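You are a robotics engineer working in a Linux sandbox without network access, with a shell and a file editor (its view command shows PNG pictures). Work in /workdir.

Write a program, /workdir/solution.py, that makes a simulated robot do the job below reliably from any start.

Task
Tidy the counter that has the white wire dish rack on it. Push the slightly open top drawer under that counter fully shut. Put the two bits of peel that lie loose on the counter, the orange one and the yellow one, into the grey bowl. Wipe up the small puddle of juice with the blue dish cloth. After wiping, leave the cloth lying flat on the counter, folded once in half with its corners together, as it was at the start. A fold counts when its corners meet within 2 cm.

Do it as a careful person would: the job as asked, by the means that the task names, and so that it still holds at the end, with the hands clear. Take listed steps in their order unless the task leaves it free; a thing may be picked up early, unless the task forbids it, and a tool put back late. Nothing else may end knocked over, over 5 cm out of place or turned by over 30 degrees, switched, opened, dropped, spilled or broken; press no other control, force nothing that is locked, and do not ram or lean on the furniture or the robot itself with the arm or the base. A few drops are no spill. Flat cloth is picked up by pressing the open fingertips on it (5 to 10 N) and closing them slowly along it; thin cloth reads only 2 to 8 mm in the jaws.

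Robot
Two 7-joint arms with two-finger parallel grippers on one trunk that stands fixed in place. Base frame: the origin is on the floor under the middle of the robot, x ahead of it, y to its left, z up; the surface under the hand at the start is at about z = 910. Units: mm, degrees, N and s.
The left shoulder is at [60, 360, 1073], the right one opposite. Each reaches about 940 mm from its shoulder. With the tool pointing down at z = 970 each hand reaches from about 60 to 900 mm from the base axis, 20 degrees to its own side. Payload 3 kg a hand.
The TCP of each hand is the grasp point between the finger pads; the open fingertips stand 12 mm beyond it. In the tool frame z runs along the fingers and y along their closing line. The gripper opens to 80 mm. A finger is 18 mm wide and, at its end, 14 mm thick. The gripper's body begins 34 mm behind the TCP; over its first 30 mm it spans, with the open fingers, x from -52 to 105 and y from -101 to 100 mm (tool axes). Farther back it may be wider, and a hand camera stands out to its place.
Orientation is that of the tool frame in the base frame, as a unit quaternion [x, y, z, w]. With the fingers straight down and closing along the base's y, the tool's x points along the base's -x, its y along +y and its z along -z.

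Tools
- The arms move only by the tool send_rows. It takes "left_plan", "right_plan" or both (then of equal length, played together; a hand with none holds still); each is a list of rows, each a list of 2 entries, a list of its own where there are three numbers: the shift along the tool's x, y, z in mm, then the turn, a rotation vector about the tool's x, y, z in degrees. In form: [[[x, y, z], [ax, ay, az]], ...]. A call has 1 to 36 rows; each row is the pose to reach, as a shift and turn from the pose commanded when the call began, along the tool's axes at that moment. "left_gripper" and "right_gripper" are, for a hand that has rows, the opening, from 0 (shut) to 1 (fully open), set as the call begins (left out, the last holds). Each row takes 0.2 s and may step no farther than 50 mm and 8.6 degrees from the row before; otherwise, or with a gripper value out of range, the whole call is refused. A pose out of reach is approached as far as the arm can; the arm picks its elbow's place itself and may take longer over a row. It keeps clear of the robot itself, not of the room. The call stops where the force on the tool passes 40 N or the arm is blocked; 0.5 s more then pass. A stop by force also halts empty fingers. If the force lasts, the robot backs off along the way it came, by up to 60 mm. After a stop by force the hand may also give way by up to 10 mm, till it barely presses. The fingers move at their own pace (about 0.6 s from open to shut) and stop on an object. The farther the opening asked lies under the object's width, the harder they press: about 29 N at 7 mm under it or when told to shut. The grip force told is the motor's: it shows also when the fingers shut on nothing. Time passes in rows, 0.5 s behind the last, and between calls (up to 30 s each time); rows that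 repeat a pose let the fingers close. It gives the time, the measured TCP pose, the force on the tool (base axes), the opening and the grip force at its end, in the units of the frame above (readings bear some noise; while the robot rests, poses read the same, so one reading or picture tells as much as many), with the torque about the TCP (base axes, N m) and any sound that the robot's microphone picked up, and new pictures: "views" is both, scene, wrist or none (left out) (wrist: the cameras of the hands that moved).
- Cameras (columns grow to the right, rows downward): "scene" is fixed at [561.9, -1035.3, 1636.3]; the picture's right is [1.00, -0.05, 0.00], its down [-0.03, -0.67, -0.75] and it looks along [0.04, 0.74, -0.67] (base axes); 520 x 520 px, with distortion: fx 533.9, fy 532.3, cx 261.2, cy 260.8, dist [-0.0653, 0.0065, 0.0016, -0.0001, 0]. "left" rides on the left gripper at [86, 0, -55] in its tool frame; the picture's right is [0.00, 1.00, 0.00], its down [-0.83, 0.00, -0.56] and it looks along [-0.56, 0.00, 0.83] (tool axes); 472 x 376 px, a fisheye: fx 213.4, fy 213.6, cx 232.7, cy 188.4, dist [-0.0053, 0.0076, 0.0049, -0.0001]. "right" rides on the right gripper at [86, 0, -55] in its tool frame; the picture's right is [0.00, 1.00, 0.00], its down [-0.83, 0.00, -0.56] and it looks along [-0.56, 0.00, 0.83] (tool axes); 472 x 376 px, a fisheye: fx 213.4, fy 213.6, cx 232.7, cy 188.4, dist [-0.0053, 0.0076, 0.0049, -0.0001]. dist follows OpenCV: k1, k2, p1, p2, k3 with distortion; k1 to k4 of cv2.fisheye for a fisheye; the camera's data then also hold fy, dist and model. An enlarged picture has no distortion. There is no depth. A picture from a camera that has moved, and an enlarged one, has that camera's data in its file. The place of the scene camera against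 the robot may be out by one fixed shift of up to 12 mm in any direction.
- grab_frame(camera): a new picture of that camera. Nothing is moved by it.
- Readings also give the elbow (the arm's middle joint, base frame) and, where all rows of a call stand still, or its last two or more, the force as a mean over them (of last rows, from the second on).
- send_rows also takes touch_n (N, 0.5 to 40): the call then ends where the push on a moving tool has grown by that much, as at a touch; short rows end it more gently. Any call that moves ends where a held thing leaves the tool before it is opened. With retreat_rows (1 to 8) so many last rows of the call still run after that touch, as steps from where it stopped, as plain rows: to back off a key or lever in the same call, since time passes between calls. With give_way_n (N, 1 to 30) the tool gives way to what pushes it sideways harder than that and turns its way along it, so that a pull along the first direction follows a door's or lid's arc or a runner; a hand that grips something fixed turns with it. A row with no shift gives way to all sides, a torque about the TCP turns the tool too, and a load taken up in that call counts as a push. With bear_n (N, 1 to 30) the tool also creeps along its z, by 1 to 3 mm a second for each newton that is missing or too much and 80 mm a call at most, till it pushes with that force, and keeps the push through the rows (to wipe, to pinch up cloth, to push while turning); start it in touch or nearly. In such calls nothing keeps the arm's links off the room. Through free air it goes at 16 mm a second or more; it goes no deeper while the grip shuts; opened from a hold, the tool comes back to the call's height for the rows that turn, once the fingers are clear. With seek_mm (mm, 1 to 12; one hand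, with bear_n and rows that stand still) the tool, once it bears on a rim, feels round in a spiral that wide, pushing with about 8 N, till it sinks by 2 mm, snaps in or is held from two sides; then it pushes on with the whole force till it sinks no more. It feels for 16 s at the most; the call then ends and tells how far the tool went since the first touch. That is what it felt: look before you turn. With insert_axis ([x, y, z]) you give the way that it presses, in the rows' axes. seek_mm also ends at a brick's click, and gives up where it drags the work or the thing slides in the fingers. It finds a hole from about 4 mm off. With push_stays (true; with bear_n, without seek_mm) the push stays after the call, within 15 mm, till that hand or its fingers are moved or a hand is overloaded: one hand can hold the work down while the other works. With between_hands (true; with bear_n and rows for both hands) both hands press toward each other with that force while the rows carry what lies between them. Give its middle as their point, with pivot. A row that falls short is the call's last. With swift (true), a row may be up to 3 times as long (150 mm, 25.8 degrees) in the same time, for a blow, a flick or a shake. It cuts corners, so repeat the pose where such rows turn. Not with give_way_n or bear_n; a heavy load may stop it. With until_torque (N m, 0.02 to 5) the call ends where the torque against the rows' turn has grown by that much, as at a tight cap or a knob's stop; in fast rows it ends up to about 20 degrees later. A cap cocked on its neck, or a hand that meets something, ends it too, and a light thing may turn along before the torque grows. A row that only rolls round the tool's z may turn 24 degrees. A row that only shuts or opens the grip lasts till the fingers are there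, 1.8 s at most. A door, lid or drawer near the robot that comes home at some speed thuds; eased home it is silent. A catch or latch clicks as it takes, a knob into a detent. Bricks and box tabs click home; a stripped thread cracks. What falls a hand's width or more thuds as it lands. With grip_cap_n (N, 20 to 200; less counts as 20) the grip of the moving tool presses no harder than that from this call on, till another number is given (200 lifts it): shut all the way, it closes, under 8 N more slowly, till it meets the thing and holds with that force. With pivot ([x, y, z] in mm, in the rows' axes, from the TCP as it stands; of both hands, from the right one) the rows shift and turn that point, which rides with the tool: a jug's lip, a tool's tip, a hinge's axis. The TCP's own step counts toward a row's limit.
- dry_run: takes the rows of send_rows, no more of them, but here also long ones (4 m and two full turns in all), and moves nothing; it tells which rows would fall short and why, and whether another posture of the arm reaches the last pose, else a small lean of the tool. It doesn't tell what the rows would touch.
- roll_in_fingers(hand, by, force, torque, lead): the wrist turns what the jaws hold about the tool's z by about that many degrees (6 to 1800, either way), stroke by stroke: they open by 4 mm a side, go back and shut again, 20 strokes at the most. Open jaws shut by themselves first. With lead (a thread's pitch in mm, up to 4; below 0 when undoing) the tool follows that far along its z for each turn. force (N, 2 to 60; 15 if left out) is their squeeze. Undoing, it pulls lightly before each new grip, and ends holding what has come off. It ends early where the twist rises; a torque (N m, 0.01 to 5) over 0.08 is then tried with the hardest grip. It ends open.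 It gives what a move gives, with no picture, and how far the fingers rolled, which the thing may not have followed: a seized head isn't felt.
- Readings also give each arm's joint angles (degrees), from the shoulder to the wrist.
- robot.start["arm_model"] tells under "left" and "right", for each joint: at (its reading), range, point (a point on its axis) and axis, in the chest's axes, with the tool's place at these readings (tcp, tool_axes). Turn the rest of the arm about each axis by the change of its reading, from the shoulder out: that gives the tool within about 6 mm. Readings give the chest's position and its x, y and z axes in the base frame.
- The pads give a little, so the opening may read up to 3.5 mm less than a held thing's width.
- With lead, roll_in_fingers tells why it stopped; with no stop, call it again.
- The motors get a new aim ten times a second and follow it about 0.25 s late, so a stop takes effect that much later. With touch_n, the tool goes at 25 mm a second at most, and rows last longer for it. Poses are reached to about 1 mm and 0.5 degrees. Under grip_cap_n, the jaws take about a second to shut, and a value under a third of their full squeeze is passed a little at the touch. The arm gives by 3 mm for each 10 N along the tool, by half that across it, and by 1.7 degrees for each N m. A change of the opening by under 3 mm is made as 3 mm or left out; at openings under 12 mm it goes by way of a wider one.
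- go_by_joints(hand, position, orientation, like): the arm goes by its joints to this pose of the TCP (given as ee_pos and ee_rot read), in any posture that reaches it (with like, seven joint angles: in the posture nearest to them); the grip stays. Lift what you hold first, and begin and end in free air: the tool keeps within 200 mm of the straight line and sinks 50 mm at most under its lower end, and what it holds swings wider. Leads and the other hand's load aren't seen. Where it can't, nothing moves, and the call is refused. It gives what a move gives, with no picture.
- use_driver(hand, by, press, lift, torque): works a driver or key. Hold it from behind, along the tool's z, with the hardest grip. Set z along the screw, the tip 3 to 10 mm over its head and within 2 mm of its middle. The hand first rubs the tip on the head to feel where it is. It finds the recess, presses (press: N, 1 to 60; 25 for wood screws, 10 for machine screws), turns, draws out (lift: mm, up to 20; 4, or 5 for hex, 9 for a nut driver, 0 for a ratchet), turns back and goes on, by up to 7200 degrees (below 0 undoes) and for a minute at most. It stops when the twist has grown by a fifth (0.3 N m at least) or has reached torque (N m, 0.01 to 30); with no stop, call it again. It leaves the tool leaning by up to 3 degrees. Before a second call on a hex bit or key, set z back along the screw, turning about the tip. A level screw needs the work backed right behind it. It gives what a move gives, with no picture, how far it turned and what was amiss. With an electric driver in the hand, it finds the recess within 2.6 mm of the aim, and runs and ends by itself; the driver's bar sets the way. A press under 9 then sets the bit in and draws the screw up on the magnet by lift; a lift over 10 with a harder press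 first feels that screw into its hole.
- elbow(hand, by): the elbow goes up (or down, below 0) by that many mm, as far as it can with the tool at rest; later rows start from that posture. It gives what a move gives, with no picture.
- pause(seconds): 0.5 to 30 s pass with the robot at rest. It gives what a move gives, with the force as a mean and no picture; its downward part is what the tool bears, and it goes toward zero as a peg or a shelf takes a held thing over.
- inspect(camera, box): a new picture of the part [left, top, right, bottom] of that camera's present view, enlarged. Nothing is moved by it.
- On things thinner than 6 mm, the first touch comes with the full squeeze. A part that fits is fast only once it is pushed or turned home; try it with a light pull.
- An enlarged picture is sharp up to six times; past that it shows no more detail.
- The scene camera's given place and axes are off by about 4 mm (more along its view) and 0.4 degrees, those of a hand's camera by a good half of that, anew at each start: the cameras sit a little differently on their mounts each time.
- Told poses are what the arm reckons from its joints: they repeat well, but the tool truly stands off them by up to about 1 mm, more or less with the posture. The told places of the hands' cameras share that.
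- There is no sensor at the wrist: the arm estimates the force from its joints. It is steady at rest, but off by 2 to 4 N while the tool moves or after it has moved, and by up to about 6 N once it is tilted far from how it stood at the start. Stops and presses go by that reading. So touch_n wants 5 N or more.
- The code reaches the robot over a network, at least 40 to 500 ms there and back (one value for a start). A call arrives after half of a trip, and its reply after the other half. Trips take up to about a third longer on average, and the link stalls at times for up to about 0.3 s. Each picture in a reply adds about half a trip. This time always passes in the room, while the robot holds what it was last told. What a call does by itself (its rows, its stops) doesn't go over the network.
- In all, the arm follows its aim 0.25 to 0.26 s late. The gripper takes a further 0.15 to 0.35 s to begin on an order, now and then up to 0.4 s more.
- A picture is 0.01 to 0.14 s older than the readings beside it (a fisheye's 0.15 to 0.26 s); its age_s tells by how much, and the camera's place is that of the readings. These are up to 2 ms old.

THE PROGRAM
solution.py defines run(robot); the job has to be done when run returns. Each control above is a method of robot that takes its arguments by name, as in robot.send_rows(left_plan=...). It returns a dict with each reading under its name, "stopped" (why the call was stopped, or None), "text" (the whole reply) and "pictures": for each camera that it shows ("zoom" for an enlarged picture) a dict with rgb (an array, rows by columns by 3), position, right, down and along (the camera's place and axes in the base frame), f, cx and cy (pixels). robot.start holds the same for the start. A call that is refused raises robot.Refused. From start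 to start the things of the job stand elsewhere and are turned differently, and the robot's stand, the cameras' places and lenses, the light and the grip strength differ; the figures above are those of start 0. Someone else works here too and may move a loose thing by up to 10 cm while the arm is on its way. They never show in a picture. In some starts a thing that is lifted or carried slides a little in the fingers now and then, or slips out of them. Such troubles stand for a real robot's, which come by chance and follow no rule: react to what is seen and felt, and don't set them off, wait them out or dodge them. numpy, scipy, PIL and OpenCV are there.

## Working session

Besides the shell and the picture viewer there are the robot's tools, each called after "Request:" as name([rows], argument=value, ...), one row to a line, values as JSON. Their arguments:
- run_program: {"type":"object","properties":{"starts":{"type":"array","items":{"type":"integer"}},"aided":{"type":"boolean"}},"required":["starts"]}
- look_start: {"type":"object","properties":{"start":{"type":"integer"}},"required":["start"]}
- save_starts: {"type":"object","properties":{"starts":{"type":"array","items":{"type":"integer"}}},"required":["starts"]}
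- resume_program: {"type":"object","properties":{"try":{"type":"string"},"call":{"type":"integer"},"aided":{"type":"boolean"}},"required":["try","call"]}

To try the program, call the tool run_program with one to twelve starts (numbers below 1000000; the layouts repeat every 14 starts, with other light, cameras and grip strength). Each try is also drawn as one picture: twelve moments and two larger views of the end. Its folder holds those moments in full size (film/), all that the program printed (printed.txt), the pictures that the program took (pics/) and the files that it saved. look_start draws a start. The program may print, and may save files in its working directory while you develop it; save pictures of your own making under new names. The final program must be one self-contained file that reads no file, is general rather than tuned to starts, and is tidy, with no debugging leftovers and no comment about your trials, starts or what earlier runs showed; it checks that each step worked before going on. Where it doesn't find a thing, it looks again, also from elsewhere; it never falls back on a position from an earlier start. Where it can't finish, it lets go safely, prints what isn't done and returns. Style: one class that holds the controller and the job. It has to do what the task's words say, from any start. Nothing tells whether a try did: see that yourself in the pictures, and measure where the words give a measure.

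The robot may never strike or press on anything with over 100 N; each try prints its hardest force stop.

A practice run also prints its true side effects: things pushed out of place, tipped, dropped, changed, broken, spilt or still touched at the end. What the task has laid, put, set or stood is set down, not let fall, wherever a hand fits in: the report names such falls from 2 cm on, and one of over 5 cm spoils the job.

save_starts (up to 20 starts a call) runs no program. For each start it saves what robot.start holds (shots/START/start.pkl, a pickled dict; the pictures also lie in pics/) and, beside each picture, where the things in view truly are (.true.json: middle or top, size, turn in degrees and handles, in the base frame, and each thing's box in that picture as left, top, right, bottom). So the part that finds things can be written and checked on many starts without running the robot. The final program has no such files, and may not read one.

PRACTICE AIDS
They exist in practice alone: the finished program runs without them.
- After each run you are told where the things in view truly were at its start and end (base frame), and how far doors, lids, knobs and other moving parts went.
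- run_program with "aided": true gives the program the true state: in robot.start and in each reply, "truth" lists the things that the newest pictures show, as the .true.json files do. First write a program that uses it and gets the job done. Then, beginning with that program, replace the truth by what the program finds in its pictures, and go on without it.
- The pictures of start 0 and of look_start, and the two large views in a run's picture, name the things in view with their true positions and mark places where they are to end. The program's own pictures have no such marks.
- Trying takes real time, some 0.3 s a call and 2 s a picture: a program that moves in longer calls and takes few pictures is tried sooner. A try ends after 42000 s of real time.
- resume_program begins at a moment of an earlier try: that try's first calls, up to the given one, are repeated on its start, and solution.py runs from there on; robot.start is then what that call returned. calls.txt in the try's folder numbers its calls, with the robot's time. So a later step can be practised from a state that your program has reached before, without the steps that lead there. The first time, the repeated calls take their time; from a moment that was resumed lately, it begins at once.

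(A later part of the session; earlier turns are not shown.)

View /workdir/view/o.png

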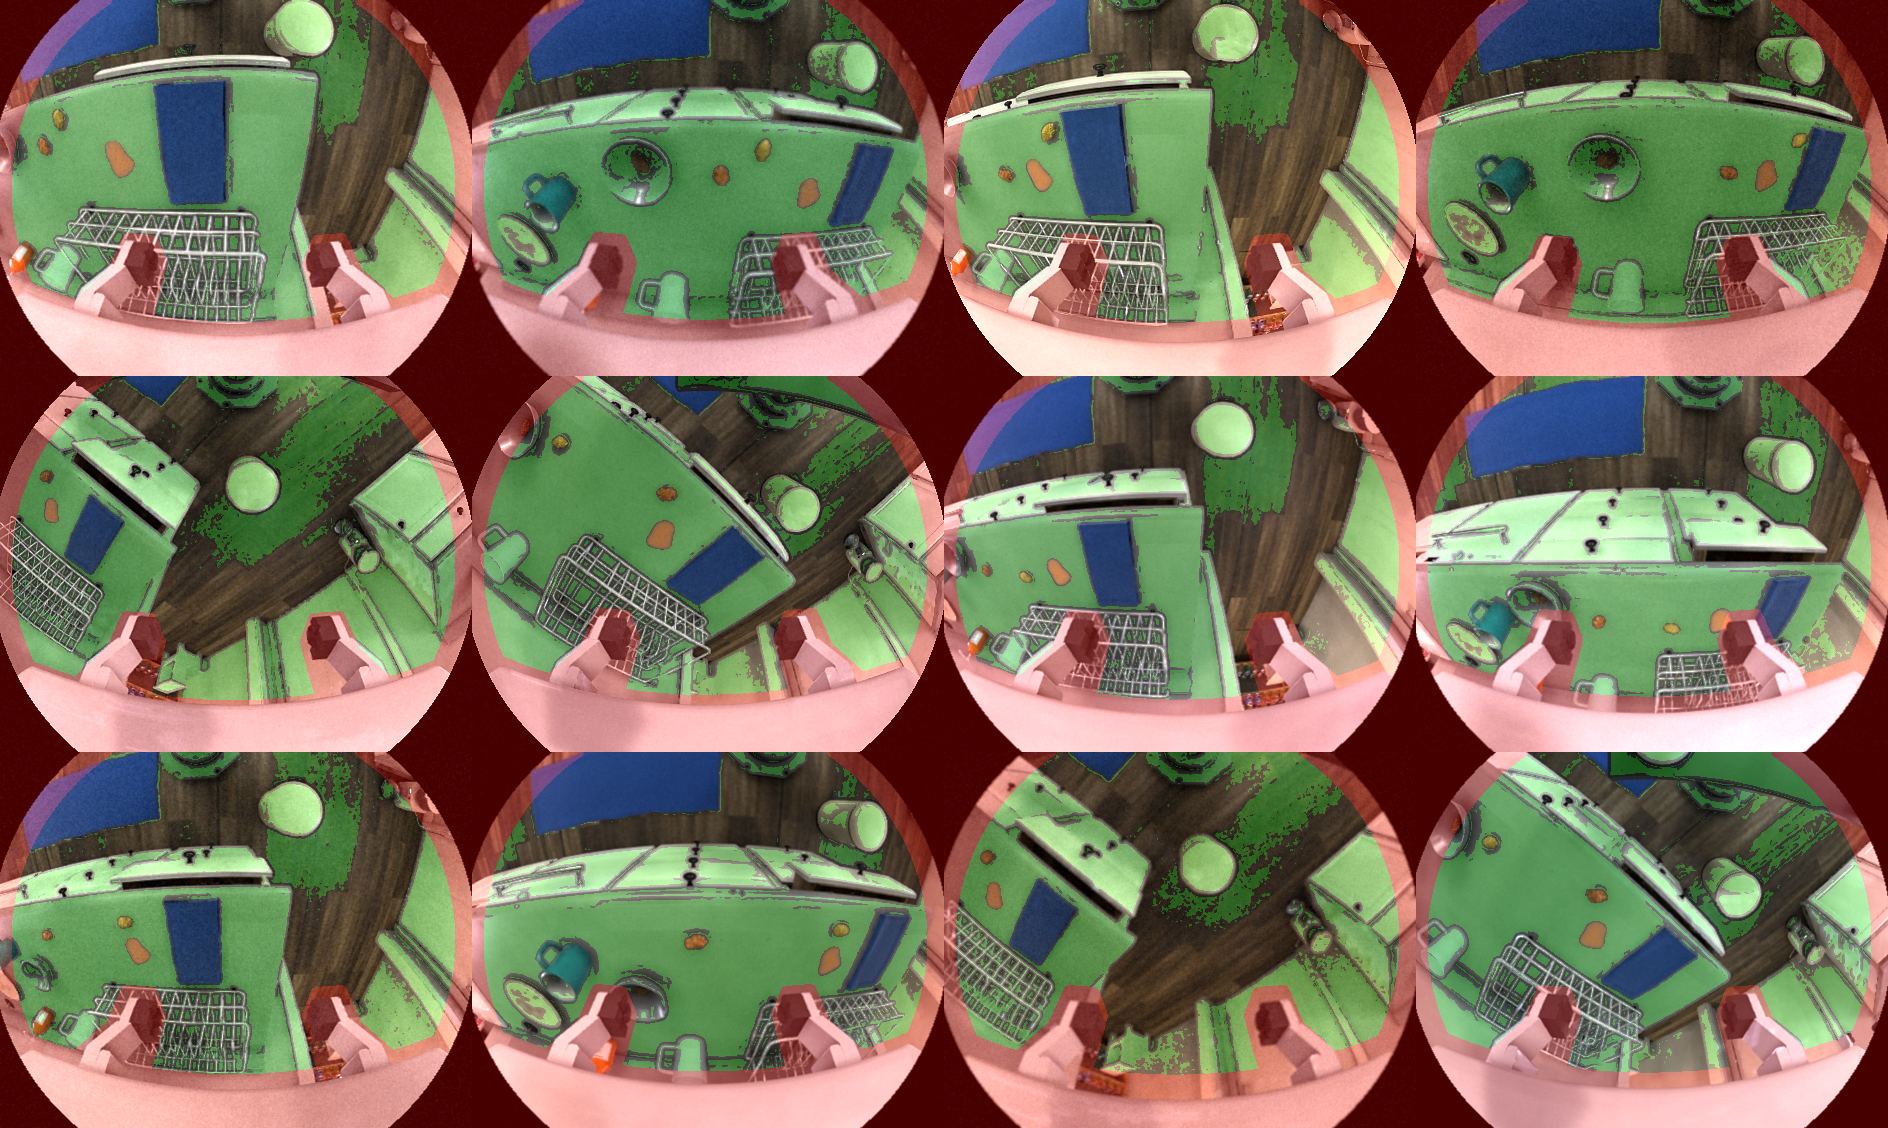

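```bash
cd /workdir && ls -la . src dev runs && cat src/*.py
```

```text
.:
total 44
drwxr-xr-x  9 agent agent 4096 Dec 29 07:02 .
drwxr-xr-x 22 root  root  4096 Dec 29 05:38 ..
drwxr-xr-x  2 agent agent 4096 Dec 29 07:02 dev
drwxr-xr-x  2 agent agent 4096 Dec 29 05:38 pics
drwxr-xr-x  5 agent agent 4096 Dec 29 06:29 runs
drwxr-xr-x 56 agent agent 4096 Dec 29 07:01 shots
-rw-r--r--  1 agent agent 4219 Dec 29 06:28 solution.py
drwxr-xr-x  2 agent agent 4096 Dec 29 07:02 src
drwxr-xr-x  3 agent agent 4096 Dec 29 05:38 start0
drwxr-xr-x  2 agent agent 4096 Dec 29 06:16 view

dev:
total 52
drwxr-xr-x 2 agent agent 4096 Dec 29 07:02 .
drwxr-xr-x 9 agent agent 4096 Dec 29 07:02 ..
-rw-r--r-- 1 agent agent 2878 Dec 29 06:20 base.py
-rw-r--r-- 1 agent agent  866 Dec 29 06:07 e1.py
-rw-r--r-- 1 agent agent 1502 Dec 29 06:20 e2.py
-rw-r--r-- 1 agent agent 1341 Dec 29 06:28 e3.py
-rw-r--r-- 1 agent agent 1243 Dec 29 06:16 kin.py
-rw-r--r-- 1 agent agent 3398 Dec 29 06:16 lib.py
-rw-r--r-- 1 agent agent 2003 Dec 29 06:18 search.py
-rw-r--r-- 1 agent agent 1278 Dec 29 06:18 search2.py
-rw-r--r-- 1 agent agent  617 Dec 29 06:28 sheet.py
-rw-r--r-- 1 agent agent  711 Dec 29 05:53 summ.py
-rw-r--r-- 1 agent agent 1159 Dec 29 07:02 t_edge.py

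runs:
total 20
drwxr-xr-x 5 agent agent 4096 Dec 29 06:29 .
drwxr-xr-x 9 agent agent 4096 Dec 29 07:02 ..
drwxr-xr-x 4 agent agent 4096 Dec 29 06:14 003_start0
drwxr-xr-x 4 agent agent 4096 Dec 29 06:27 004_start0
drwxr-xr-x 4 agent agent 4096 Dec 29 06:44 005_start0

src:
total 24
drwxr-xr-x 2 agent agent 4096 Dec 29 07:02 .
drwxr-xr-x 9 agent agent 4096 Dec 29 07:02 ..
-rw-r--r-- 1 agent agent 1462 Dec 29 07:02 10_head.py
-rw-r--r-- 1 agent agent  545 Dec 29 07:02 20_frame.py
-rw-r--r-- 1 agent agent 8089 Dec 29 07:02 30_pictures.py
"""Tidy the counter: shut the drawer, put the peels into the bowl, wipe up the juice.

The hands' cameras first find the counter's front edge. From then on all places are in the
counter frame (u, v, h), in mm: u runs from that edge into the counter, v along the edge and
h up from the counter's top. Angles are in degrees.
"""
import itertools
from types import SimpleNamespace

import cv2
import numpy as np
from scipy import ndimage
from scipy.spatial.transform import Rotation

HANDS = ("left", "right")
PEELS = ("orange peel", "yellow peel")
UP = np.array([0.0, 0.0, 1.0])
FINGERS_DOWN = Rotation.from_quat([0, 1, 0, 0])

# The gripper, in the tool frame.
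FULL_OPENING = 80.0
FINGERTIP = 12.0
CAMERA_REACH = 86.0

# The room and its things.
NOMINAL_TOP = 910.0
COUNTER_DEPTH = 480.0
CUPBOARD_U, CUPBOARD_H = 285.0, 450.0
TALL_THING = 135.0
FLAT_THING = 14.0
BOWL_RADIUS, BOWL_HEIGHT = 63.5, 46.0
KNOB_STANDS_OUT = 21.0

# The map of the counter's top: its corner, its size and the side of a cell.
MAP_CORNER, MAP_SIZE, MAP_CELL = np.array([0.0, -900.0]), np.array([540.0, 1800.0]), 3.0


class CounterTidier:
    """The controller of both arms, and the job."""

    def __init__(self, robot):
        self.robot = robot
        self.state = robot.start
        self.origin = np.array([0.0, 0.0, NOMINAL_TOP])
        self.frame = Rotation.identity()
        self.top_felt = False
        self.working = None
        self.views = []
        self.things = {}

    # ------------------------------------------------------------------ readings

    def to_base(self, point):
        return self.origin + self.frame.apply(np.array(point, float))

    def from_base(self, point):
        return self.frame.inv().apply(np.array(point, float) - self.origin)

    def pose(self, hand):
        rot = self.frame.inv() * Rotation.from_quat(self.state[f"{hand}_ee_rot"])
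        return self.from_base(self.state[f"{hand}_ee_pos"]), rot

    def opening(self, hand):
        return self.state[f"{hand}_grip_width"]

    # ------------------------------------------------------------------ pictures

    def camera(self, view):
        """Place of a view's camera and its axes (rows: right, down, along)."""
        pic = view.pic
        axes = self.frame.inv().apply(np.array([pic["right"], pic["down"], pic["along"]], float))
        return self.from_base(pic["position"]), axes

    def project(self, view, points):
        """Pixels at which a hand's fisheye camera sees these points."""
        pic = view.pic
        place, axes = self.camera(view)
        local = (np.asarray(points, float) - place) @ axes.T
        spread = np.hypot(local[..., 0], local[..., 1]) + 1e-9
        angle = np.arctan2(spread, local[..., 2])
        scale = angle * np.polyval([*pic["dist"][::-1], 1.0], angle ** 2) / spread
        return local[..., :2] * scale[..., None] * [pic["f"], pic["fy"]] + [pic["cx"], pic["cy"]]

    def ray(self, view, pixel):
        """Origin and direction of the line of sight through a pixel."""
        pic = view.pic
        lens = np.array([[pic["f"], 0, pic["cx"]], [0, pic["fy"], pic["cy"]], [0, 0, 1.0]])
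        flat = cv2.fisheye.undistortPoints(np.array([[pixel]], float), lens, np.array(pic["dist"], float))
        place, axes = self.camera(view)
        direction = np.append(flat.ravel(), 1.0) @ axes
        return place, direction / np.linalg.norm(direction)

    @staticmethod
    def meet(rays):
        """The point nearest to all rays, and by how much the worst of them misses it."""
        across = [np.eye(3) - np.outer(direction, direction) for _, direction in rays]
        point = np.linalg.lstsq(sum(across), sum(a @ o for a, (o, _) in zip(across, rays)), rcond=None)[0]
        return point, max(np.linalg.norm(a @ (point - o)) for a, (o, _) in zip(across, rays))

    @staticmethod
    def disc(radius):
        size = 2 * int(round(radius)) + 1
        return cv2.getStructuringElement(cv2.MORPH_ELLIPSE, (size, size))

    def grow(self, mask, radius):
        """A mask widened by so many cells, or narrowed if the radius is below 0."""
        change = cv2.dilate if radius > 0 else cv2.erode
        return change(mask.astype(np.uint8), self.disc(abs(radius))) > 0

    def unhidden(self, view, hand, holding):
        """The pixels that show the room rather than the lens's surround or the gripper."""
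        pic = view.pic
        height, width = pic["rgb"].shape[:2]
        tcp, rot = self.pose(hand)
        mask = np.zeros((height, width), np.uint8)
        cv2.circle(mask, (round(pic["cx"]), round(pic["cy"])), width // 2 - 10, 1, -1)

        def pixels(points):
            return self.project(view, tcp + rot.apply(np.array(points, float))).round().astype(np.int32)

        lip = pixels([[25, y, -34] for y in np.linspace(-130, 130, 41)])
        cv2.fillPoly(mask, [np.vstack([[[0, lip[0, 1]]], lip, [[width, lip[-1, 1]], [width, height], [0, height]]])], 0)
        gap = self.opening(hand) / 2
        pad, root = [(gap, 12), (gap + 15, 12), (gap, -10), (gap + 15, -10)], [(gap + 2, -34), (gap + 29, -34)]
        parts = [[[x, side * y, z] for x in (-10, 10) for y, z in outline]
                 for side in (-1, 1) for outline in (pad, pad[2:] + root)]
        if holding:
            parts.append(list(itertools.product((-27, 27), (-gap - 4, gap + 4), (-2, 16))))
        for part in parts:
            cv2.fillConvexPoly(mask, cv2.convexHull(pixels(part)), 0)
        return self.grow(mask, -4)

    def add_view(self, hand, holding=False):
        """Turn the hand's newest picture into layers that do not depend on light and colour cast.

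        The layers are the logarithms of red over green, of green over blue and of the brightness,
        the strength of edges against the grain, and whether the pixel shows the room.
        """
        view = SimpleNamespace(pic=self.state["pictures"][hand])
        shown = self.unhidden(view, hand, holding)
        logs = np.log(cv2.GaussianBlur(view.pic["rgb"].astype(np.float32), (0, 0), 0.8) + 2)
        tint = logs[..., :2] - logs[..., 1:]
        for tolerance in (0.3, 0.15, 0.1):
            tint = tint - np.median(tint[shown & (np.abs(tint.sum(2)) < tolerance)], axis=0)
        light = logs.mean(2)
        smooth = cv2.GaussianBlur(light, (0, 0), 0.8)
        edge = np.hypot(*np.gradient(smooth))
        edge /= max(0.022, 4.5 * np.percentile(edge[shown], 25))
        view.layers = np.dstack([tint, light, edge]).astype(np.float32)
        view.shown = shown.astype(np.uint8)
        self.views.append(view)
        return view

    def top_down(self, view, corner, size, cell, height=0.0):
        """A view's layers as seen from straight above, for things at the given height."""
        u, v = np.meshgrid(*(np.arange(c, c + s, cell) for c, s in zip(corner, size)), indexing="ij")
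        pixels = self.project(view, np.dstack([u, v, np.full_like(u, height)])).astype(np.float32)
        red, yellow, light, edge = cv2.split(cv2.remap(view.layers, pixels, None, cv2.INTER_LINEAR))
        shown = cv2.remap(view.shown, pixels, None, cv2.INTER_NEAREST) > 0
        place, _ = self.camera(view)
        shown &= np.hypot(u - place[0], v - place[1]) < 2.6 * (place[2] - height)
        return SimpleNamespace(places=np.dstack([u, v]), red=red, yellow=yellow, warm=red + yellow,
                               light=light, edge=edge, shown=shown, cell=cell)

    def around(self, view, centre, radius, cell, height=0.0):
        return self.top_down(view, np.asarray(centre[:2], float) - radius, (2 * radius, 2 * radius), cell, height)

    @staticmethod
    def plain(top):
        """The cells of a top-down map that are smooth and grey."""
        return top.shown & (top.edge < 1) & (np.abs(top.warm) < 0.2) & (np.abs(top.red) < 0.15)

    # ------------------------------------------------------------------ finding the counter

    def counter_outline(self, view):
        """Points and inward normals of the outline of the grey top that the peels and juice lie on."""
        top = self.top_down(view, self.camera(view)[0][:2] - 800, (1600, 1600), 4.0)
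        labels, count = ndimage.label(self.grow(self.grow(self.plain(top), -2), 2))
        areas = np.bincount(labels.ravel())
        best, most = None, 20
        for label in np.flatnonzero(areas[1:] * top.cell ** 2 > 30000) + 1:
            region = ndimage.binary_fill_holes(labels == label)
            litter = np.count_nonzero(region & top.shown & (top.warm > 0.6))
            if litter > most:
                best, most = region, litter
        if best is None:
            return np.zeros((0, 2)), np.zeros((0, 2))
        outline = best & ~self.grow(best, -1) & self.grow(top.shown, -4)
        normals = np.dstack(np.gradient(cv2.GaussianBlur(best.astype(np.float32), (0, 0), 3)))[outline]
        return top.places[outline], normals / (np.linalg.norm(normals, axis=1, keepdims=True) + 1e-9)

    def fit_front_edge(self):
        """Set the counter frame on the longest straight piece of the outline that faces the robot."""
        points, normals = map(np.vstack, zip(*(self.counter_outline(view) for view in self.views)))
        best = np.zeros(len(points), bool)
        for angle in np.radians(np.arange(-110, 110, 1.0)):
            inward = np.array([np.cos(angle), np.sin(angle)])
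            depth = points @ inward
            facing = (normals @ inward > 0.9) & (depth > 200)
            if facing.any():
                votes = np.convolve(np.bincount((depth[facing] / 4).astype(int)), np.ones(3), "same")
                on_line = facing & (np.abs(depth - 4 * votes.argmax() - 2) < 7)
                if on_line.sum() > best.sum():
                    best = on_line
        if best.sum() < 80:
            return False
        along = cv2.fitLine(points[best].astype(np.float32), cv2.DIST_HUBER, 2, 0.01, 0.01).ravel()
        inward = np.array([along[1], -along[0]], float)
        inward *= np.sign(inward @ along[2:])
        self.origin[:2] = inward * (inward @ along[2:])
        self.frame = Rotation.from_euler("z", np.arctan2(inward[1], inward[0]))
        return True
```

```bash
cd /workdir && cat dev/lib.py dev/kin.py dev/base.py dev/t_edge.py dev/sheet.py dev/summ.py
```

```text
import pickle,json,numpy as np,cv2
def load(i): return pickle.load(open(f'/workdir/shots/{i}/start.pkl','rb'))
def truth(i):
    th={}
    for c in ['scene','left','right']:
        for t in json.load(open(f'/workdir/shots/{i}/pics/000_{c}.true.json'))['things']:
            th[t['name']+(' top' if 'top' in t else '')]=t
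    return th
def project(p,P):
    P=np.asarray(P,float); d=P-np.asarray(p['position'])
    x=d@np.asarray(p['right']); y=d@np.asarray(p['down']); z=d@np.asarray(p['along'])
    m=p.get('model'); k=p.get('dist')
    if m=='fisheye':
        r=np.hypot(x,y)+1e-9; t=np.arctan2(r,z)
        td=t*(1+k[0]*t**2+k[1]*t**4+k[2]*t**6+k[3]*t**8)
        u,v=x/r*td,y/r*td
    else:
        z=np.maximum(z,1e-6); u,v=x/z,y/z
        if k is not None:
            r2=u*u+v*v; g=1+k[0]*r2+k[1]*r2**2+k[4]*r2**3
            u,v=u*g+2*k[2]*u*v+k[3]*(r2+2*u*u), v*g+k[2]*(r2+2*v*v)+2*k[3]*u*v
    return np.stack([p['f']*u+p['cx'],p.get('fy',p['f'])*v+p['cy']],-1)
def ray(p,uv):
    uv=np.asarray(uv,float).reshape(-1,1,2)
    K=np.array([[p['f'],0,p['cx']],[0,p.get('fy',p['f']),p['cy']],[0,0,1]])
    if p.get('model')=='fisheye':
        n=cv2.fisheye.undistortPoints(uv,K,np.asarray(p['dist'],float)).reshape(-1,2)
    else:
        n=cv2.undistortPoints(uv,K,np.asarray(p.get('dist',np.zeros(5)),float)).reshape(-1,2)
    d=n[:,:1]*np.asarray(p['right'])+n[:,1:]*np.asarray(p['down'])+np.asarray(p['along'])
    return d/np.linalg.norm(d,axis=1,keepdims=True)
def onz(p,uv,z):
    d=ray(p,uv); o=np.asarray(p['position']); return o+d*((z-o[2])/d[:,2:])
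def tri(obs):
    A=np.zeros((3,3));b=np.zeros(3)
    for o,d in obs:
        M=np.eye(3)-np.outer(d,d);A+=M;b+=M@o
    return np.linalg.solve(A,b)
def ortho(p,x0,x1,y0,y1,z=915,res=1.0):
    X,Y=np.meshgrid(np.arange(x0,x1,res),np.arange(y0,y1,res),indexing='ij')
    uv=project(p,np.stack([X,Y,np.full_like(X,z,dtype=float)],-1)).astype(np.float32)
    return cv2.remap(p['rgb'],uv[...,0],uv[...,1],cv2.INTER_CUBIC)
def loadpic(f):
    f=f[:-4] if f.endswith('.png') else f
    p=json.load(open(f+'.json')); p['rgb']=cv2.imread(f+'.png')[...,::-1].copy()
    for k in('position','right','down','along','dist'):
        if k in p: p[k]=np.array(p[k],float)
    return p
def save(n,im): cv2.imwrite(f'/workdir/view/{n}.png',np.ascontiguousarray(im[...,::-1]) if im.ndim==3 else im)
def gain(im,g=1.6): return np.clip(im.astype(float)*g,0,255).astype(np.uint8)
def chroma(o,g=6,s=2):
    f=cv2.GaussianBlur(o.astype(np.float32),(0,0),s)+2
    l=np.log(f); a=l[...,0]-l[...,2]; a-=np.median(a)
    return cv2.applyColorMap(np.clip(128+a*128*g,0,255).astype(np.uint8),cv2.COLORMAP_JET)[...,::-1]
def to0(i):
    """camera pictures of start i expressed in start 0's frame"""
    s=load(i); t=truth(i)['sink counter top']; a=np.radians(-90-t['yaw'])
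    R=np.array([[np.cos(a),-np.sin(a),0],[np.sin(a),np.cos(a),0],[0,0,1]])
    out={}
    for c,p in s['pictures'].items():
        p=dict(p); p['position']=R@(p['position']-np.array(t['top']))+np.array([895,-165,915.])
        for k in('right','down','along'): p[k]=R@p[k]
        out[c]=p
    return out
def plane(p,o,u,v,nu,nv,res=1.):
    A,Bv=np.meshgrid(np.arange(0,nu,res),np.arange(0,nv,res))
    uv=project(p,np.array(o,float)+A[...,None]*np.array(u,float)+Bv[...,None]*np.array(v,float)).astype(np.float32)
    return cv2.remap(p['rgb'],uv[...,0],uv[...,1],cv2.INTER_CUBIC)
import numpy as np
from scipy.spatial.transform import Rotation as Rot
class Arm:
    def __init__(s,start,h):
        m=start['arm_model'][h]; s.at=np.array(m['at']); s.rng=np.array(m['range'])
        s.pt=np.array(m['point'])+np.array(start['chest position']); s.ax=np.array(m['axis']); s.ax/=np.linalg.norm(s.ax,axis=1,keepdims=True)
        s.tcp=np.array(m['tcp'])+np.array(start['chest position']); s.R=Rot.from_matrix(np.array(m['tool_axes']).T)
    def fk(s,q):
        R=np.eye(3);t=np.zeros(3);P=[];A=[]
        for i in range(7):
            P.append(R@s.pt[i]+t);A.append(R@s.ax[i])
            Q=Rot.from_rotvec(s.ax[i]*np.radians(q[i]-s.at[i])).as_matrix()
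            t=t+R@(s.pt[i]-Q@s.pt[i]);R=R@Q
        return R@s.tcp+t,Rot.from_matrix(R)*s.R,np.array(P),np.array(A)
    def ik(s,p,R,q,n=60):
        q=np.array(q,float)
        for _ in range(n):
            p0,R0,P,A=s.fk(q)
            e=np.r_[(p-p0)/300,(R*R0.inv()).as_rotvec()]
            if np.linalg.norm(e)<1e-3: break
            J=np.vstack([np.cross(A,p0-P).T/300,A.T])
            dq=J.T@np.linalg.solve(J@J.T+.003*np.eye(6),e*min(1,.3/np.linalg.norm(e)))
            q=np.clip(q+np.degrees(dq),s.rng[:,0]+3,s.rng[:,1]-3)
        return q,np.linalg.norm(e)
import numpy as np, cv2, pickle, time
from scipy.spatial.transform import Rotation as Rot, Slerp

def down(yaw=0.0, tilt=0.0):
    """tool down; yaw about z; tilt>0 points the fingers away from the camera side"""
    return Rot.from_euler('z', yaw, degrees=True) * Rot.from_euler('y', -tilt, degrees=True) * Rot.from_quat([0, 1, 0, 0])

class B:
    def __init__(s, robot):
        s.r = robot; s.last = robot.start; s.cloth=False
    def pose(s, h):
        return np.array(s.last[h + '_ee_pos'], float), Rot.from_quat(s.last[h + '_ee_rot'])
    def log(s, tag, h):
        L = s.last
        print(tag, int(time.time())%100000, 't', L['t'], h, L[h + '_ee_pos'], 'F', L[h + '_force'], 'T', L[h+'_wrist_torque'], 'w', L[h + '_grip_width'], L[h + '_grasp_force'], 'q', L[h + '_joint angles'], 'stop', L['stopped'])
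        extra=[l for l in L['text'].split('\n') if not l.startswith(('left_','right_','chest','t:','left joints','right joints','stopped'))]
        if extra: print('    ',extra)
        for t in L.get('truth', []) or []:
            if s.cloth and t['name'] == 'dish cloth': print('    cloth', t['centre'], t['corners'], t['own_corners'], t['top_z'], t['lies_open'])
    def rows(s, h, way, step=40, turn=8):
        p0, R0 = s.pose(h); p, R = p0, R0; out = []
        for q, Q in way:
            q = np.array(q, float); Q = R if Q is None else Q
            n = max(1, int(np.ceil(max(np.linalg.norm(q - p) / step, np.degrees((R.inv() * Q).magnitude()) / turn))))
            rv = (R.inv() * Q).as_rotvec()
            for i in range(1, n + 1):
                out.append([R0.inv().apply(p + (q - p) * i / n - p0).tolist(), (R0.inv() * R * Rot.from_rotvec(rv * i / n)).as_rotvec(degrees=True).tolist()])
            p, R = q, Q
        return out
    def go(s, h, *way, step=40, turn=8, grip=None, tag='go', **kw):
        rows = s.rows(h, way, step, turn)
        assert len(rows) <= 36, len(rows)
        if grip is not None: kw[h + '_gripper'] = grip
        s.last = s.r.send_rows(**{h + '_plan': rows}, **kw)
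        s.log(tag, h); return s.last
    def still(s, h, n=3, grip=None, tag='still', **kw):
        if grip is not None: kw[h + '_gripper'] = grip
        s.last = s.r.send_rows(**{h + '_plan': [[[0,0,0],[0,0,0]]]*n}, **kw)
        s.log(tag, h); return s.last
    def rel(s, h, *ds, **kw):
        p, R = s.pose(h)
        return s.go(h, *[(p + np.array(d, float), R) for d in ds], **kw)
    def both(s, L, R, **kw):
        a=s.rows('left',L); b=s.rows('right',R); n=max(len(a),len(b))
        a+= [a[-1]]*(n-len(a)); b+=[b[-1]]*(n-len(b))
        s.last=s.r.send_rows(left_plan=a,right_plan=b,**kw); s.log('both','left'); s.log('both','right')
    def tr(s,*names):
        for t in s.last.get('truth',[]):
            if any(n in t['name'] for n in names): print('    ',{k:v for k,v in t.items() if k in('name','centre','now','yaw','tilt')})
import sys,os,time,glob; sys.path.insert(0,'/workdir/dev')
from lib import *
from types import SimpleNamespace
ns={}; exec(''.join(open(f).read() for f in sorted(glob.glob('/workdir/src/*.py'))),ns); C=ns['CounterTidier']
def make(i):
    s=load(i); c=C(SimpleNamespace(start=s))
    for h in('left','right'): c.add_view(h)
    return c
if __name__=='__main__':
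  ims=[]
  for i in sorted(map(int,os.listdir('/workdir/shots'))):
    t0=time.time(); c=make(i); n=[len(c.counter_outline(v)[0]) for v in c.views]
    if i in(0,6,7,9,2,20):
        for v in c.views:
            im=gain(v.pic['rgb']); L=v.layers; pl=(L[...,3]<1)&(np.abs(L[...,0]+L[...,1])<.2)&(np.abs(L[...,0])<.15)
            im[...,1]=np.where(pl&(v.shown>0),np.minimum(im[...,1].astype(int)+60,255),im[...,1]); im[...,0]=np.where(v.shown==0,np.minimum(im[...,0].astype(int)+70,255),im[...,0]); ims.append(im)
    ok=c.fit_front_edge(); t=truth(i)['sink counter top']
    print(i,ok,n,'yaw err %.1f'%(c.frame.as_euler('xyz',degrees=True)[2]-(t['yaw']+90)),'edge err %.0f'%(317-c.from_base(t['top'])[0]),'%.2fs'%(time.time()-t0))
  save('o',np.vstack([np.hstack(ims[k:k+4]) for k in(0,4,8)]))
import sys; sys.path.insert(0,'/workdir/dev')
from lib import *
import glob,os
d=sys.argv[1]; names=sys.argv[3:] or [os.path.basename(f)[:-4] for f in sorted(glob.glob(d+'/pics/*.png'))]; n=int(sys.argv[2])
ims=[]
for k in names:
    im=gain(loadpic(f'{d}/pics/{k}')['rgb'],1.4); s=376/im.shape[0]; im=cv2.resize(im,None,fx=s,fy=s,interpolation=cv2.INTER_AREA)[:376,:472]
    im=np.pad(im,((0,376-im.shape[0]),(0,472-im.shape[1]),(0,0))).copy(); cv2.putText(im,k,(2,12),0,.5,(255,255,0)); ims.append(im)
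while len(ims)%n: ims.append(ims[0]*0)
save('o',np.vstack([np.hstack(ims[i:i+n]) for i in range(0,len(ims),n)]))
import pickle,json,sys,numpy as np,cv2
ids=[int(a) for a in sys.argv[1:]]
for i in ids:
    s=pickle.load(open(f'shots/{i}/start.pkl','rb'))
    th={}
    for c in ['scene','left','right']:
        for t in json.load(open(f'shots/{i}/pics/000_{c}.true.json'))['things']:
            th[(t['name'],'top' in t)]=t
    print('==',i,s['left_ee_pos'],s['right_ee_pos'],s['pictures']['scene']['position'],s['chest position'])
    for (n,_),t in th.items():
        t=dict(t); t.pop('box',None); t.pop('name')
        for k in ['tilt','moves','shut_open']: t.pop(k,None)
        if n in('potato peel',) or (n=='scrap bowl' and 'top' in t): continue
        print('  ',n,json.dumps(t).replace('.0','').replace('"',''))
```

```bash
cd /workdir && cat dev/e2.py dev/e3.py dev/search.py dev/search2.py && python3 dev/summ.py 0 6 && python3 dev/t_edge.py
```

```text
def run(robot):
    b=B(robot); h='right'
    b.both([([380,260,1080],down(0))],[([380,-60,1080],down(0))],views='wrist')
    b.both([([400,480,1200],down(0))],[([400,-60,1080],down(0))],right_gripper=0)
    R=down(0,75)*Rot.from_euler('z',90,degrees=True)
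    way=[([470,20,930],R),([490,40,755],R)]
    d=robot.dry_run(right_plan=b.rows(h,way)); print(d['text']); print({k:v for k,v in d.items() if k!='text'})
    b.go(h,*way,views='both')
    b.rel(h,[40,0,0],step=20,tag='near')
    b.rel(h,[100,0,0],step=4,touch_n=15,tag='push',views='both'); b.tr('drawer')
    b.rel(h,[10,0,0],step=1,touch_n=10,tag='push2',views='wrist'); b.tr('drawer')
    p,_=b.pose(h)
    b.go(h,([480,40,755],R),([470,20,930],R),([400,-60,1080],down(0)),views='wrist',grip=1); b.tr('drawer')
    R=down(12)
    b.go(h,([683,-196,1040],R),views='wrist')
    b.go(h,([683,-196,950],R),views='wrist',grip=.7)
    b.rel(h,[0,0,-28],step=3,touch_n=5,tag='touch')
    b.rel(h,[0,0,2],tag='up')
    b.still(h,5,grip=0,grip_cap_n=20,tag='grip',views='wrist'); b.tr('peel')
    b.rel(h,[0,0,25],tag='lift',views='wrist'); b.tr('peel')
    R=down(114-180)
    t=np.array([656,-346,0])+20*np.array([np.cos(np.radians(114)),np.sin(np.radians(114)),0])
    b.go(h,([683,-196,990],None),(t+[0,0,990],R),views='both')
    b.go(h,(t+[0,0,952],R),step=4,touch_n=5,views='both'); b.tr('peel','bowl')
    b.still(h,3,grip=.48,tag='open',views='wrist'); b.tr('peel','bowl')
    b.rel(h,[0,0,90],tag='lift',views='both'); b.tr('peel','bowl')
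def run(robot):
    b=B(robot); h='right'
    q0=b.last['right_joint angles']
    R=down(0,75)*Rot.from_euler('z',90,degrees=True)
    try:
        b.last=robot.go_by_joints(hand=h,position=[420,40,900],orientation=R.as_quat().tolist(),like=[50,40,10,125,-125,80,-105]); b.log('joints',h); print(b.last['right_elbow'])
        b.go(h,([490,40,755],R),([528,40,755],R),views='scene'); print(b.last['right_elbow'])
        b.rel(h,[62,0,0],step=4,touch_n=15,tag='push'); b.tr('towel cabinet top')
        b.rel(h,[30,0,0],step=1.5,touch_n=12,tag='push2',views='scene'); b.tr('towel cabinet top'); print(b.last['right_elbow'])
        b.still(h,3,bear_n=20)
        b.go(h,([480,40,755],R),([420,40,900],R))
        b.last=robot.go_by_joints(hand=h,position=[450,-200,1100],orientation=[0,1,0,0],like=[10,-10,10,125,0,65,20]); b.log('joints',h)
    except robot.Refused as e: print('refused',e); return
    b.cloth=True
    b.both([([705,150,1100],down(-90)),([705,150,950],down(-90))],[([740,-300,1100],down(80))],right_gripper=1)
    b.rel('left',[0,0,-25],step=3,touch_n=5,tag='touch')
    b.still('left',3,bear_n=7,tag='bear')
    robot.grab_frame(camera='right')
    for k in range(4):
        b.rel('left',[0,-170,0],[0,0,0],step=15,bear_n=7,views='both')
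        robot.grab_frame(camera='right')
    b.rel('left',[0,0,120],views='both')
import sys; sys.path.insert(0,'/workdir/dev')
from lib import *; from kin import *; from base import down
from scipy.optimize import minimize
def box(x,y,s): return [[a,b,-c] for a in np.linspace(*x,2) for b in np.linspace(*y,5) for c in np.linspace(*s,5)]
H=np.array(box((-23,23),(-101,101),(34,60))+box((-32,32),(-101,101),(60,100))+box((-52,-25),(-16,16),(52,96))+box((70,105),(-16,16),(42,80))+[[46*np.cos(a),46*np.sin(a),-s] for a in np.arange(0,6.28,.4) for s in range(100,300,15)])
TIP=np.array([[a,b,12] for a in(-9,9) for b in(-14,14)])
def clear(W,panel):
    d=np.hypot(np.maximum(578-W[:,0],0),np.maximum(np.maximum(883-W[:,2],W[:,2]-915),0))
    return d.min(), (panel-W[:,0]).min()
if __name__=='__main__':
  for i in (0,2,11,7,6):
    s=load(i); t=truth(i)['sink counter top']; a0=np.radians(-90-t['yaw']); G=Rot.from_rotvec([0,0,-a0])
    f=lambda p:G.apply(np.array(p,float)-[895,-165,915])+np.array(t['top'])
    for h in('left','right'):
        a=Arm(s,h); res=[]
        for y in(-20,50,200,270):
          for tilt in(42,50):
            for lean in(-20,0,20):
              for roll in(-15,0,15):
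                R=Rot.from_euler('x',lean,degrees=True)*down(0,tilt)*Rot.from_euler('z',roll,degrees=True)
                tip=R.apply(TIP); k=tip[:,0].argmax(); p=np.array([618,y,750])-tip[k]
                c1,c2=clear(R.apply(H)+p,618)
                if c1<15 or c2<5: continue
                q=a.at; ok=True; p0,R0,_,_=a.fk(q); p1=f(p-[100,0,0]); R1=G*R; rv=(R0.inv()*R1).as_rotvec()
                for u in np.linspace(.15,1,7): q,e=a.ik(p0+(p1-p0)*u,R0*Rot.from_rotvec(rv*u),q,12)
                q1,e1=a.ik(p1,R1,q); q2,e2=a.ik(f(p),R1,q1)
                m=min(np.minimum(q-a.rng[:,0],a.rng[:,1]-q).min() for q in(q1,q2))
                if max(e1,e2)<.003: res.append((round(m),y,tilt,lean,roll,round(c1),round(c2),q1.round().astype(int).tolist(),q2.round().astype(int).tolist()))
        print(i,h,len(res))
        for r in sorted(res,reverse=True)[:4]: print('   ',r)
from search import *
import itertools
for i in (0,2,11,7,6):
    s=load(i); t=truth(i)['sink counter top']; a0=np.radians(-90-t['yaw']); G=Rot.from_rotvec([0,0,-a0])
    f=lambda p:G.apply(np.array(p,float)-[895,-165,915])+np.array(t['top'])
    for h in('left','right'):
        a=Arm(s,h); res=[]
        for y,tilt,az,roll in itertools.product((40,210),(55,65,75),(-20,0,20),range(-180,180,30)):
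                R=down(az,tilt)*Rot.from_euler('z',roll,degrees=True)
                tip=R.apply(TIP); k=tip[:,0].argmax(); p=np.array([618,y,750])-tip[k]
                c1,c2=clear(R.apply(H)+p,618)
                if c1<18 or c2<10: continue
                p1=f(p-[90,0,0]); R1=G*R
                for seed in ([10,40,20,120,-120,70,0],[-20,60,60,120,-130,70,0]):
                  q1,e1=a.ik(p1,R1,seed,25)
                  if e1>.003: continue
                  q2,e2=a.ik(f(p),R1,q1,15)
                  m=min(np.minimum(q-a.rng[:,0],a.rng[:,1]-q).min() for q in(q1,q2))
                  if max(e1,e2)<.003: res.append((round(m),y,tilt,az,roll,round(c1),round(c2),q1.round().astype(int).tolist(),q2.round().astype(int).tolist(),a.fk(q1)[2][[3,5]].round().astype(int).tolist()))
        print(i,h,len(res))
        for r in sorted(res,reverse=True)[:4]: print('   ',r)
== 0 [654.7, 216.4, 1188.9] [563.6, -231.5, 1209.9] [  561.9 -1035.3  1636.3] [-0.0, 0.1, 1073.0]
   towel cabinet top drawer {centre: [763, 126, 761], handles: [[537, 126, 778]], axis: [-1, 0, 0], now: 60}
   orange peel {centre: [683, -196, 922], size: [42, 28, 14], yaw: -168, foot_top_z: [915, 929]}
   lemon rind {centre: [630, -122, 922], size: [42, 28, 14], yaw: 179, foot_top_z: [915, 929]}
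   dish cloth {centre: [710, 151, 921], corners: [[600, 96, 918], [821, 95, 918], [819, 204, 918], [599, 206, 918]], top_z: 927, own_corners: [[599, 206, 918], [599, 202, 925], [819, 200, 924], [819, 204, 918]], lies_open: 0.52}
   sink counter {top: [895, -165, 915], size: [970, 530], yaw: -90}
   scrap bowl {centre: [656, -346, 938], size: [130, 124, 46], yaw: 24, foot_top_z: [915, 961]}
   dish rack {centre: [990, 60, 978], size: [420, 320, 125], yaw: -90, foot_top_z: [915, 1040]}
   mug {centre: [704, -570, 963], size: [119, 80, 95], yaw: -150, foot_top_z: [915, 1010], handles: [[658, -596, 969]]}
== 6 [484.4, -24.1, 1281.7] [394.0, -420.5, 1279.1] [-360.7 -812.7 1796. ] [0.1, 0.1, 1073.0]
   towel cabinet top drawer {centre: [629, -450, 761], handles: [[469, -291, 778]], axis: [-0.71, 0.71, 0], now: 60}
   orange peel {centre: [419, -494, 922], size: [42, 28, 14], yaw: -93, foot_top_z: [915, 929]}
   lemon rind {centre: [276, -725, 922], size: [42, 28, 14], yaw: 79, foot_top_z: [915, 929]}
   dish cloth {centre: [609, -395, 921], corners: [[492, -356, 918], [648, -513, 918], [724, -435, 918], [569, -278, 918]], top_z: 927, own_corners: [[569, -278, 918], [567, -281, 925], [721, -438, 924], [724, -435, 918]], lies_open: 0.52}
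   sink counter {top: [516, -750, 915], size: [970, 530], yaw: -135}
0 True [374, 1245] yaw err -0.4 edge err 7 0.60s
1 True [380, 902] yaw err -0.8 edge err 16 0.48s
2 True [346, 1264] yaw err -0.3 edge err 2 0.52s
3 True [347, 859] yaw err 0.4 edge err 0 0.51s
4 True [262, 914] yaw err 0.3 edge err 20 0.39s
5 True [346, 919] yaw err -0.2 edge err 2 0.42s
6 False [128, 469] yaw err 45.0 edge err -199 0.64s
7 True [393, 402] yaw err -1.1 edge err 0 0.36s
8 True [489, 1241] yaw err -1.4 edge err 13 0.27s
9 True [492, 895] yaw err -0.7 edge err 8 0.36s
10 True [362, 888] yaw err -1.0 edge err 11 0.44s
11 True [384, 899] yaw err -1.3 edge err 21 0.48s
12 True [516, 902] yaw err -1.0 edge err 20 0.29s
13 True [254, 877] yaw err -1.1 edge err 17 0.53s
14 True [438, 1023] yaw err -0.3 edge err 6 0.47s
15 True [368, 920] yaw err -1.6 edge err 12 0.45s
16 True [351, 1017] yaw err -1.0 edge err 18 0.57s
17 True [463, 813] yaw err -0.0 edge err -2 0.53s
18 True [429, 925] yaw err -0.3 edge err -0 0.52s
19 True [456, 889] yaw err 0.4 edge err 0 0.34s
20 True [169, 454] yaw err 3.0 edge err 10 0.75s
21 True [484, 700] yaw err -0.6 edge err -4 0.45s
22 True [309, 457] yaw err -0.0 edge err -1 0.39s
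23 True [442, 1064] yaw err -0.2 edge err 2 0.56s
24 True [539, 844] yaw err -0.7 edge err 5 0.43s
25 True [485, 884] yaw err -1.4 edge err 21 0.47s
26 True [365, 1106] yaw err -0.0 edge err -1 0.40s
27 True [283, 473] yaw err -6.2 edge err -3 0.31s
28 True [369, 857] yaw err -0.2 edge err 2 0.50s
29 True [476, 825] yaw err 0.2 edge err 3 0.52s
30 True [567, 850] yaw err -0.5 edge err 3 0.56s
31 True [295, 1022] yaw err -0.6 edge err 3 0.43s
32 True [318, 1023] yaw err 0.3 edge err 19 0.64s
33 True [307, 921] yaw err -0.5 edge err 4 0.35s
34 False [214, 409] yaw err 45.0 edge err -199 0.29s
35 True [383, 616] yaw err -2.9 edge err 4 0.41s
36 True [312, 447] yaw err -0.2 edge err 4 0.54s
37 True [429, 906] yaw err -0.1 edge err 2 0.43s
38 True [479, 954] yaw err -1.2 edge err 4 0.27s
39 True [451, 1004] yaw err -0.2 edge err 1 0.25s
40 True [345, 1006] yaw err 0.2 edge err 3 0.24s
41 True [364, 1068] yaw err 0.1 edge err 2 0.42s
42 True [373, 951] yaw err -0.9 edge err 6 0.40s
43 True [336, 959] yaw err 0.3 edge err -4 0.52s
44 True [486, 846] yaw err -0.3 edge err 5 0.58s
45 True [519, 955] yaw err 0.3 edge err -1 0.56s
46 True [370, 950] yaw err -2.0 edge err 13 0.45s
47 True [319, 913] yaw err 1.2 edge err -2 0.45s
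48 False [132, 407] yaw err 45.0 edge err -199 0.60s
49 True [403, 687] yaw err 0.2 edge err -3 0.53s
50 True [425, 889] yaw err -0.9 edge err 5 0.58s
53 True [370, 1184] yaw err 0.1 edge err 0 0.47s
62 False [0, 442] yaw err 45.0 edge err -199 0.66s
76 True [139, 475] yaw err 3.7 edge err 9 0.60s
```

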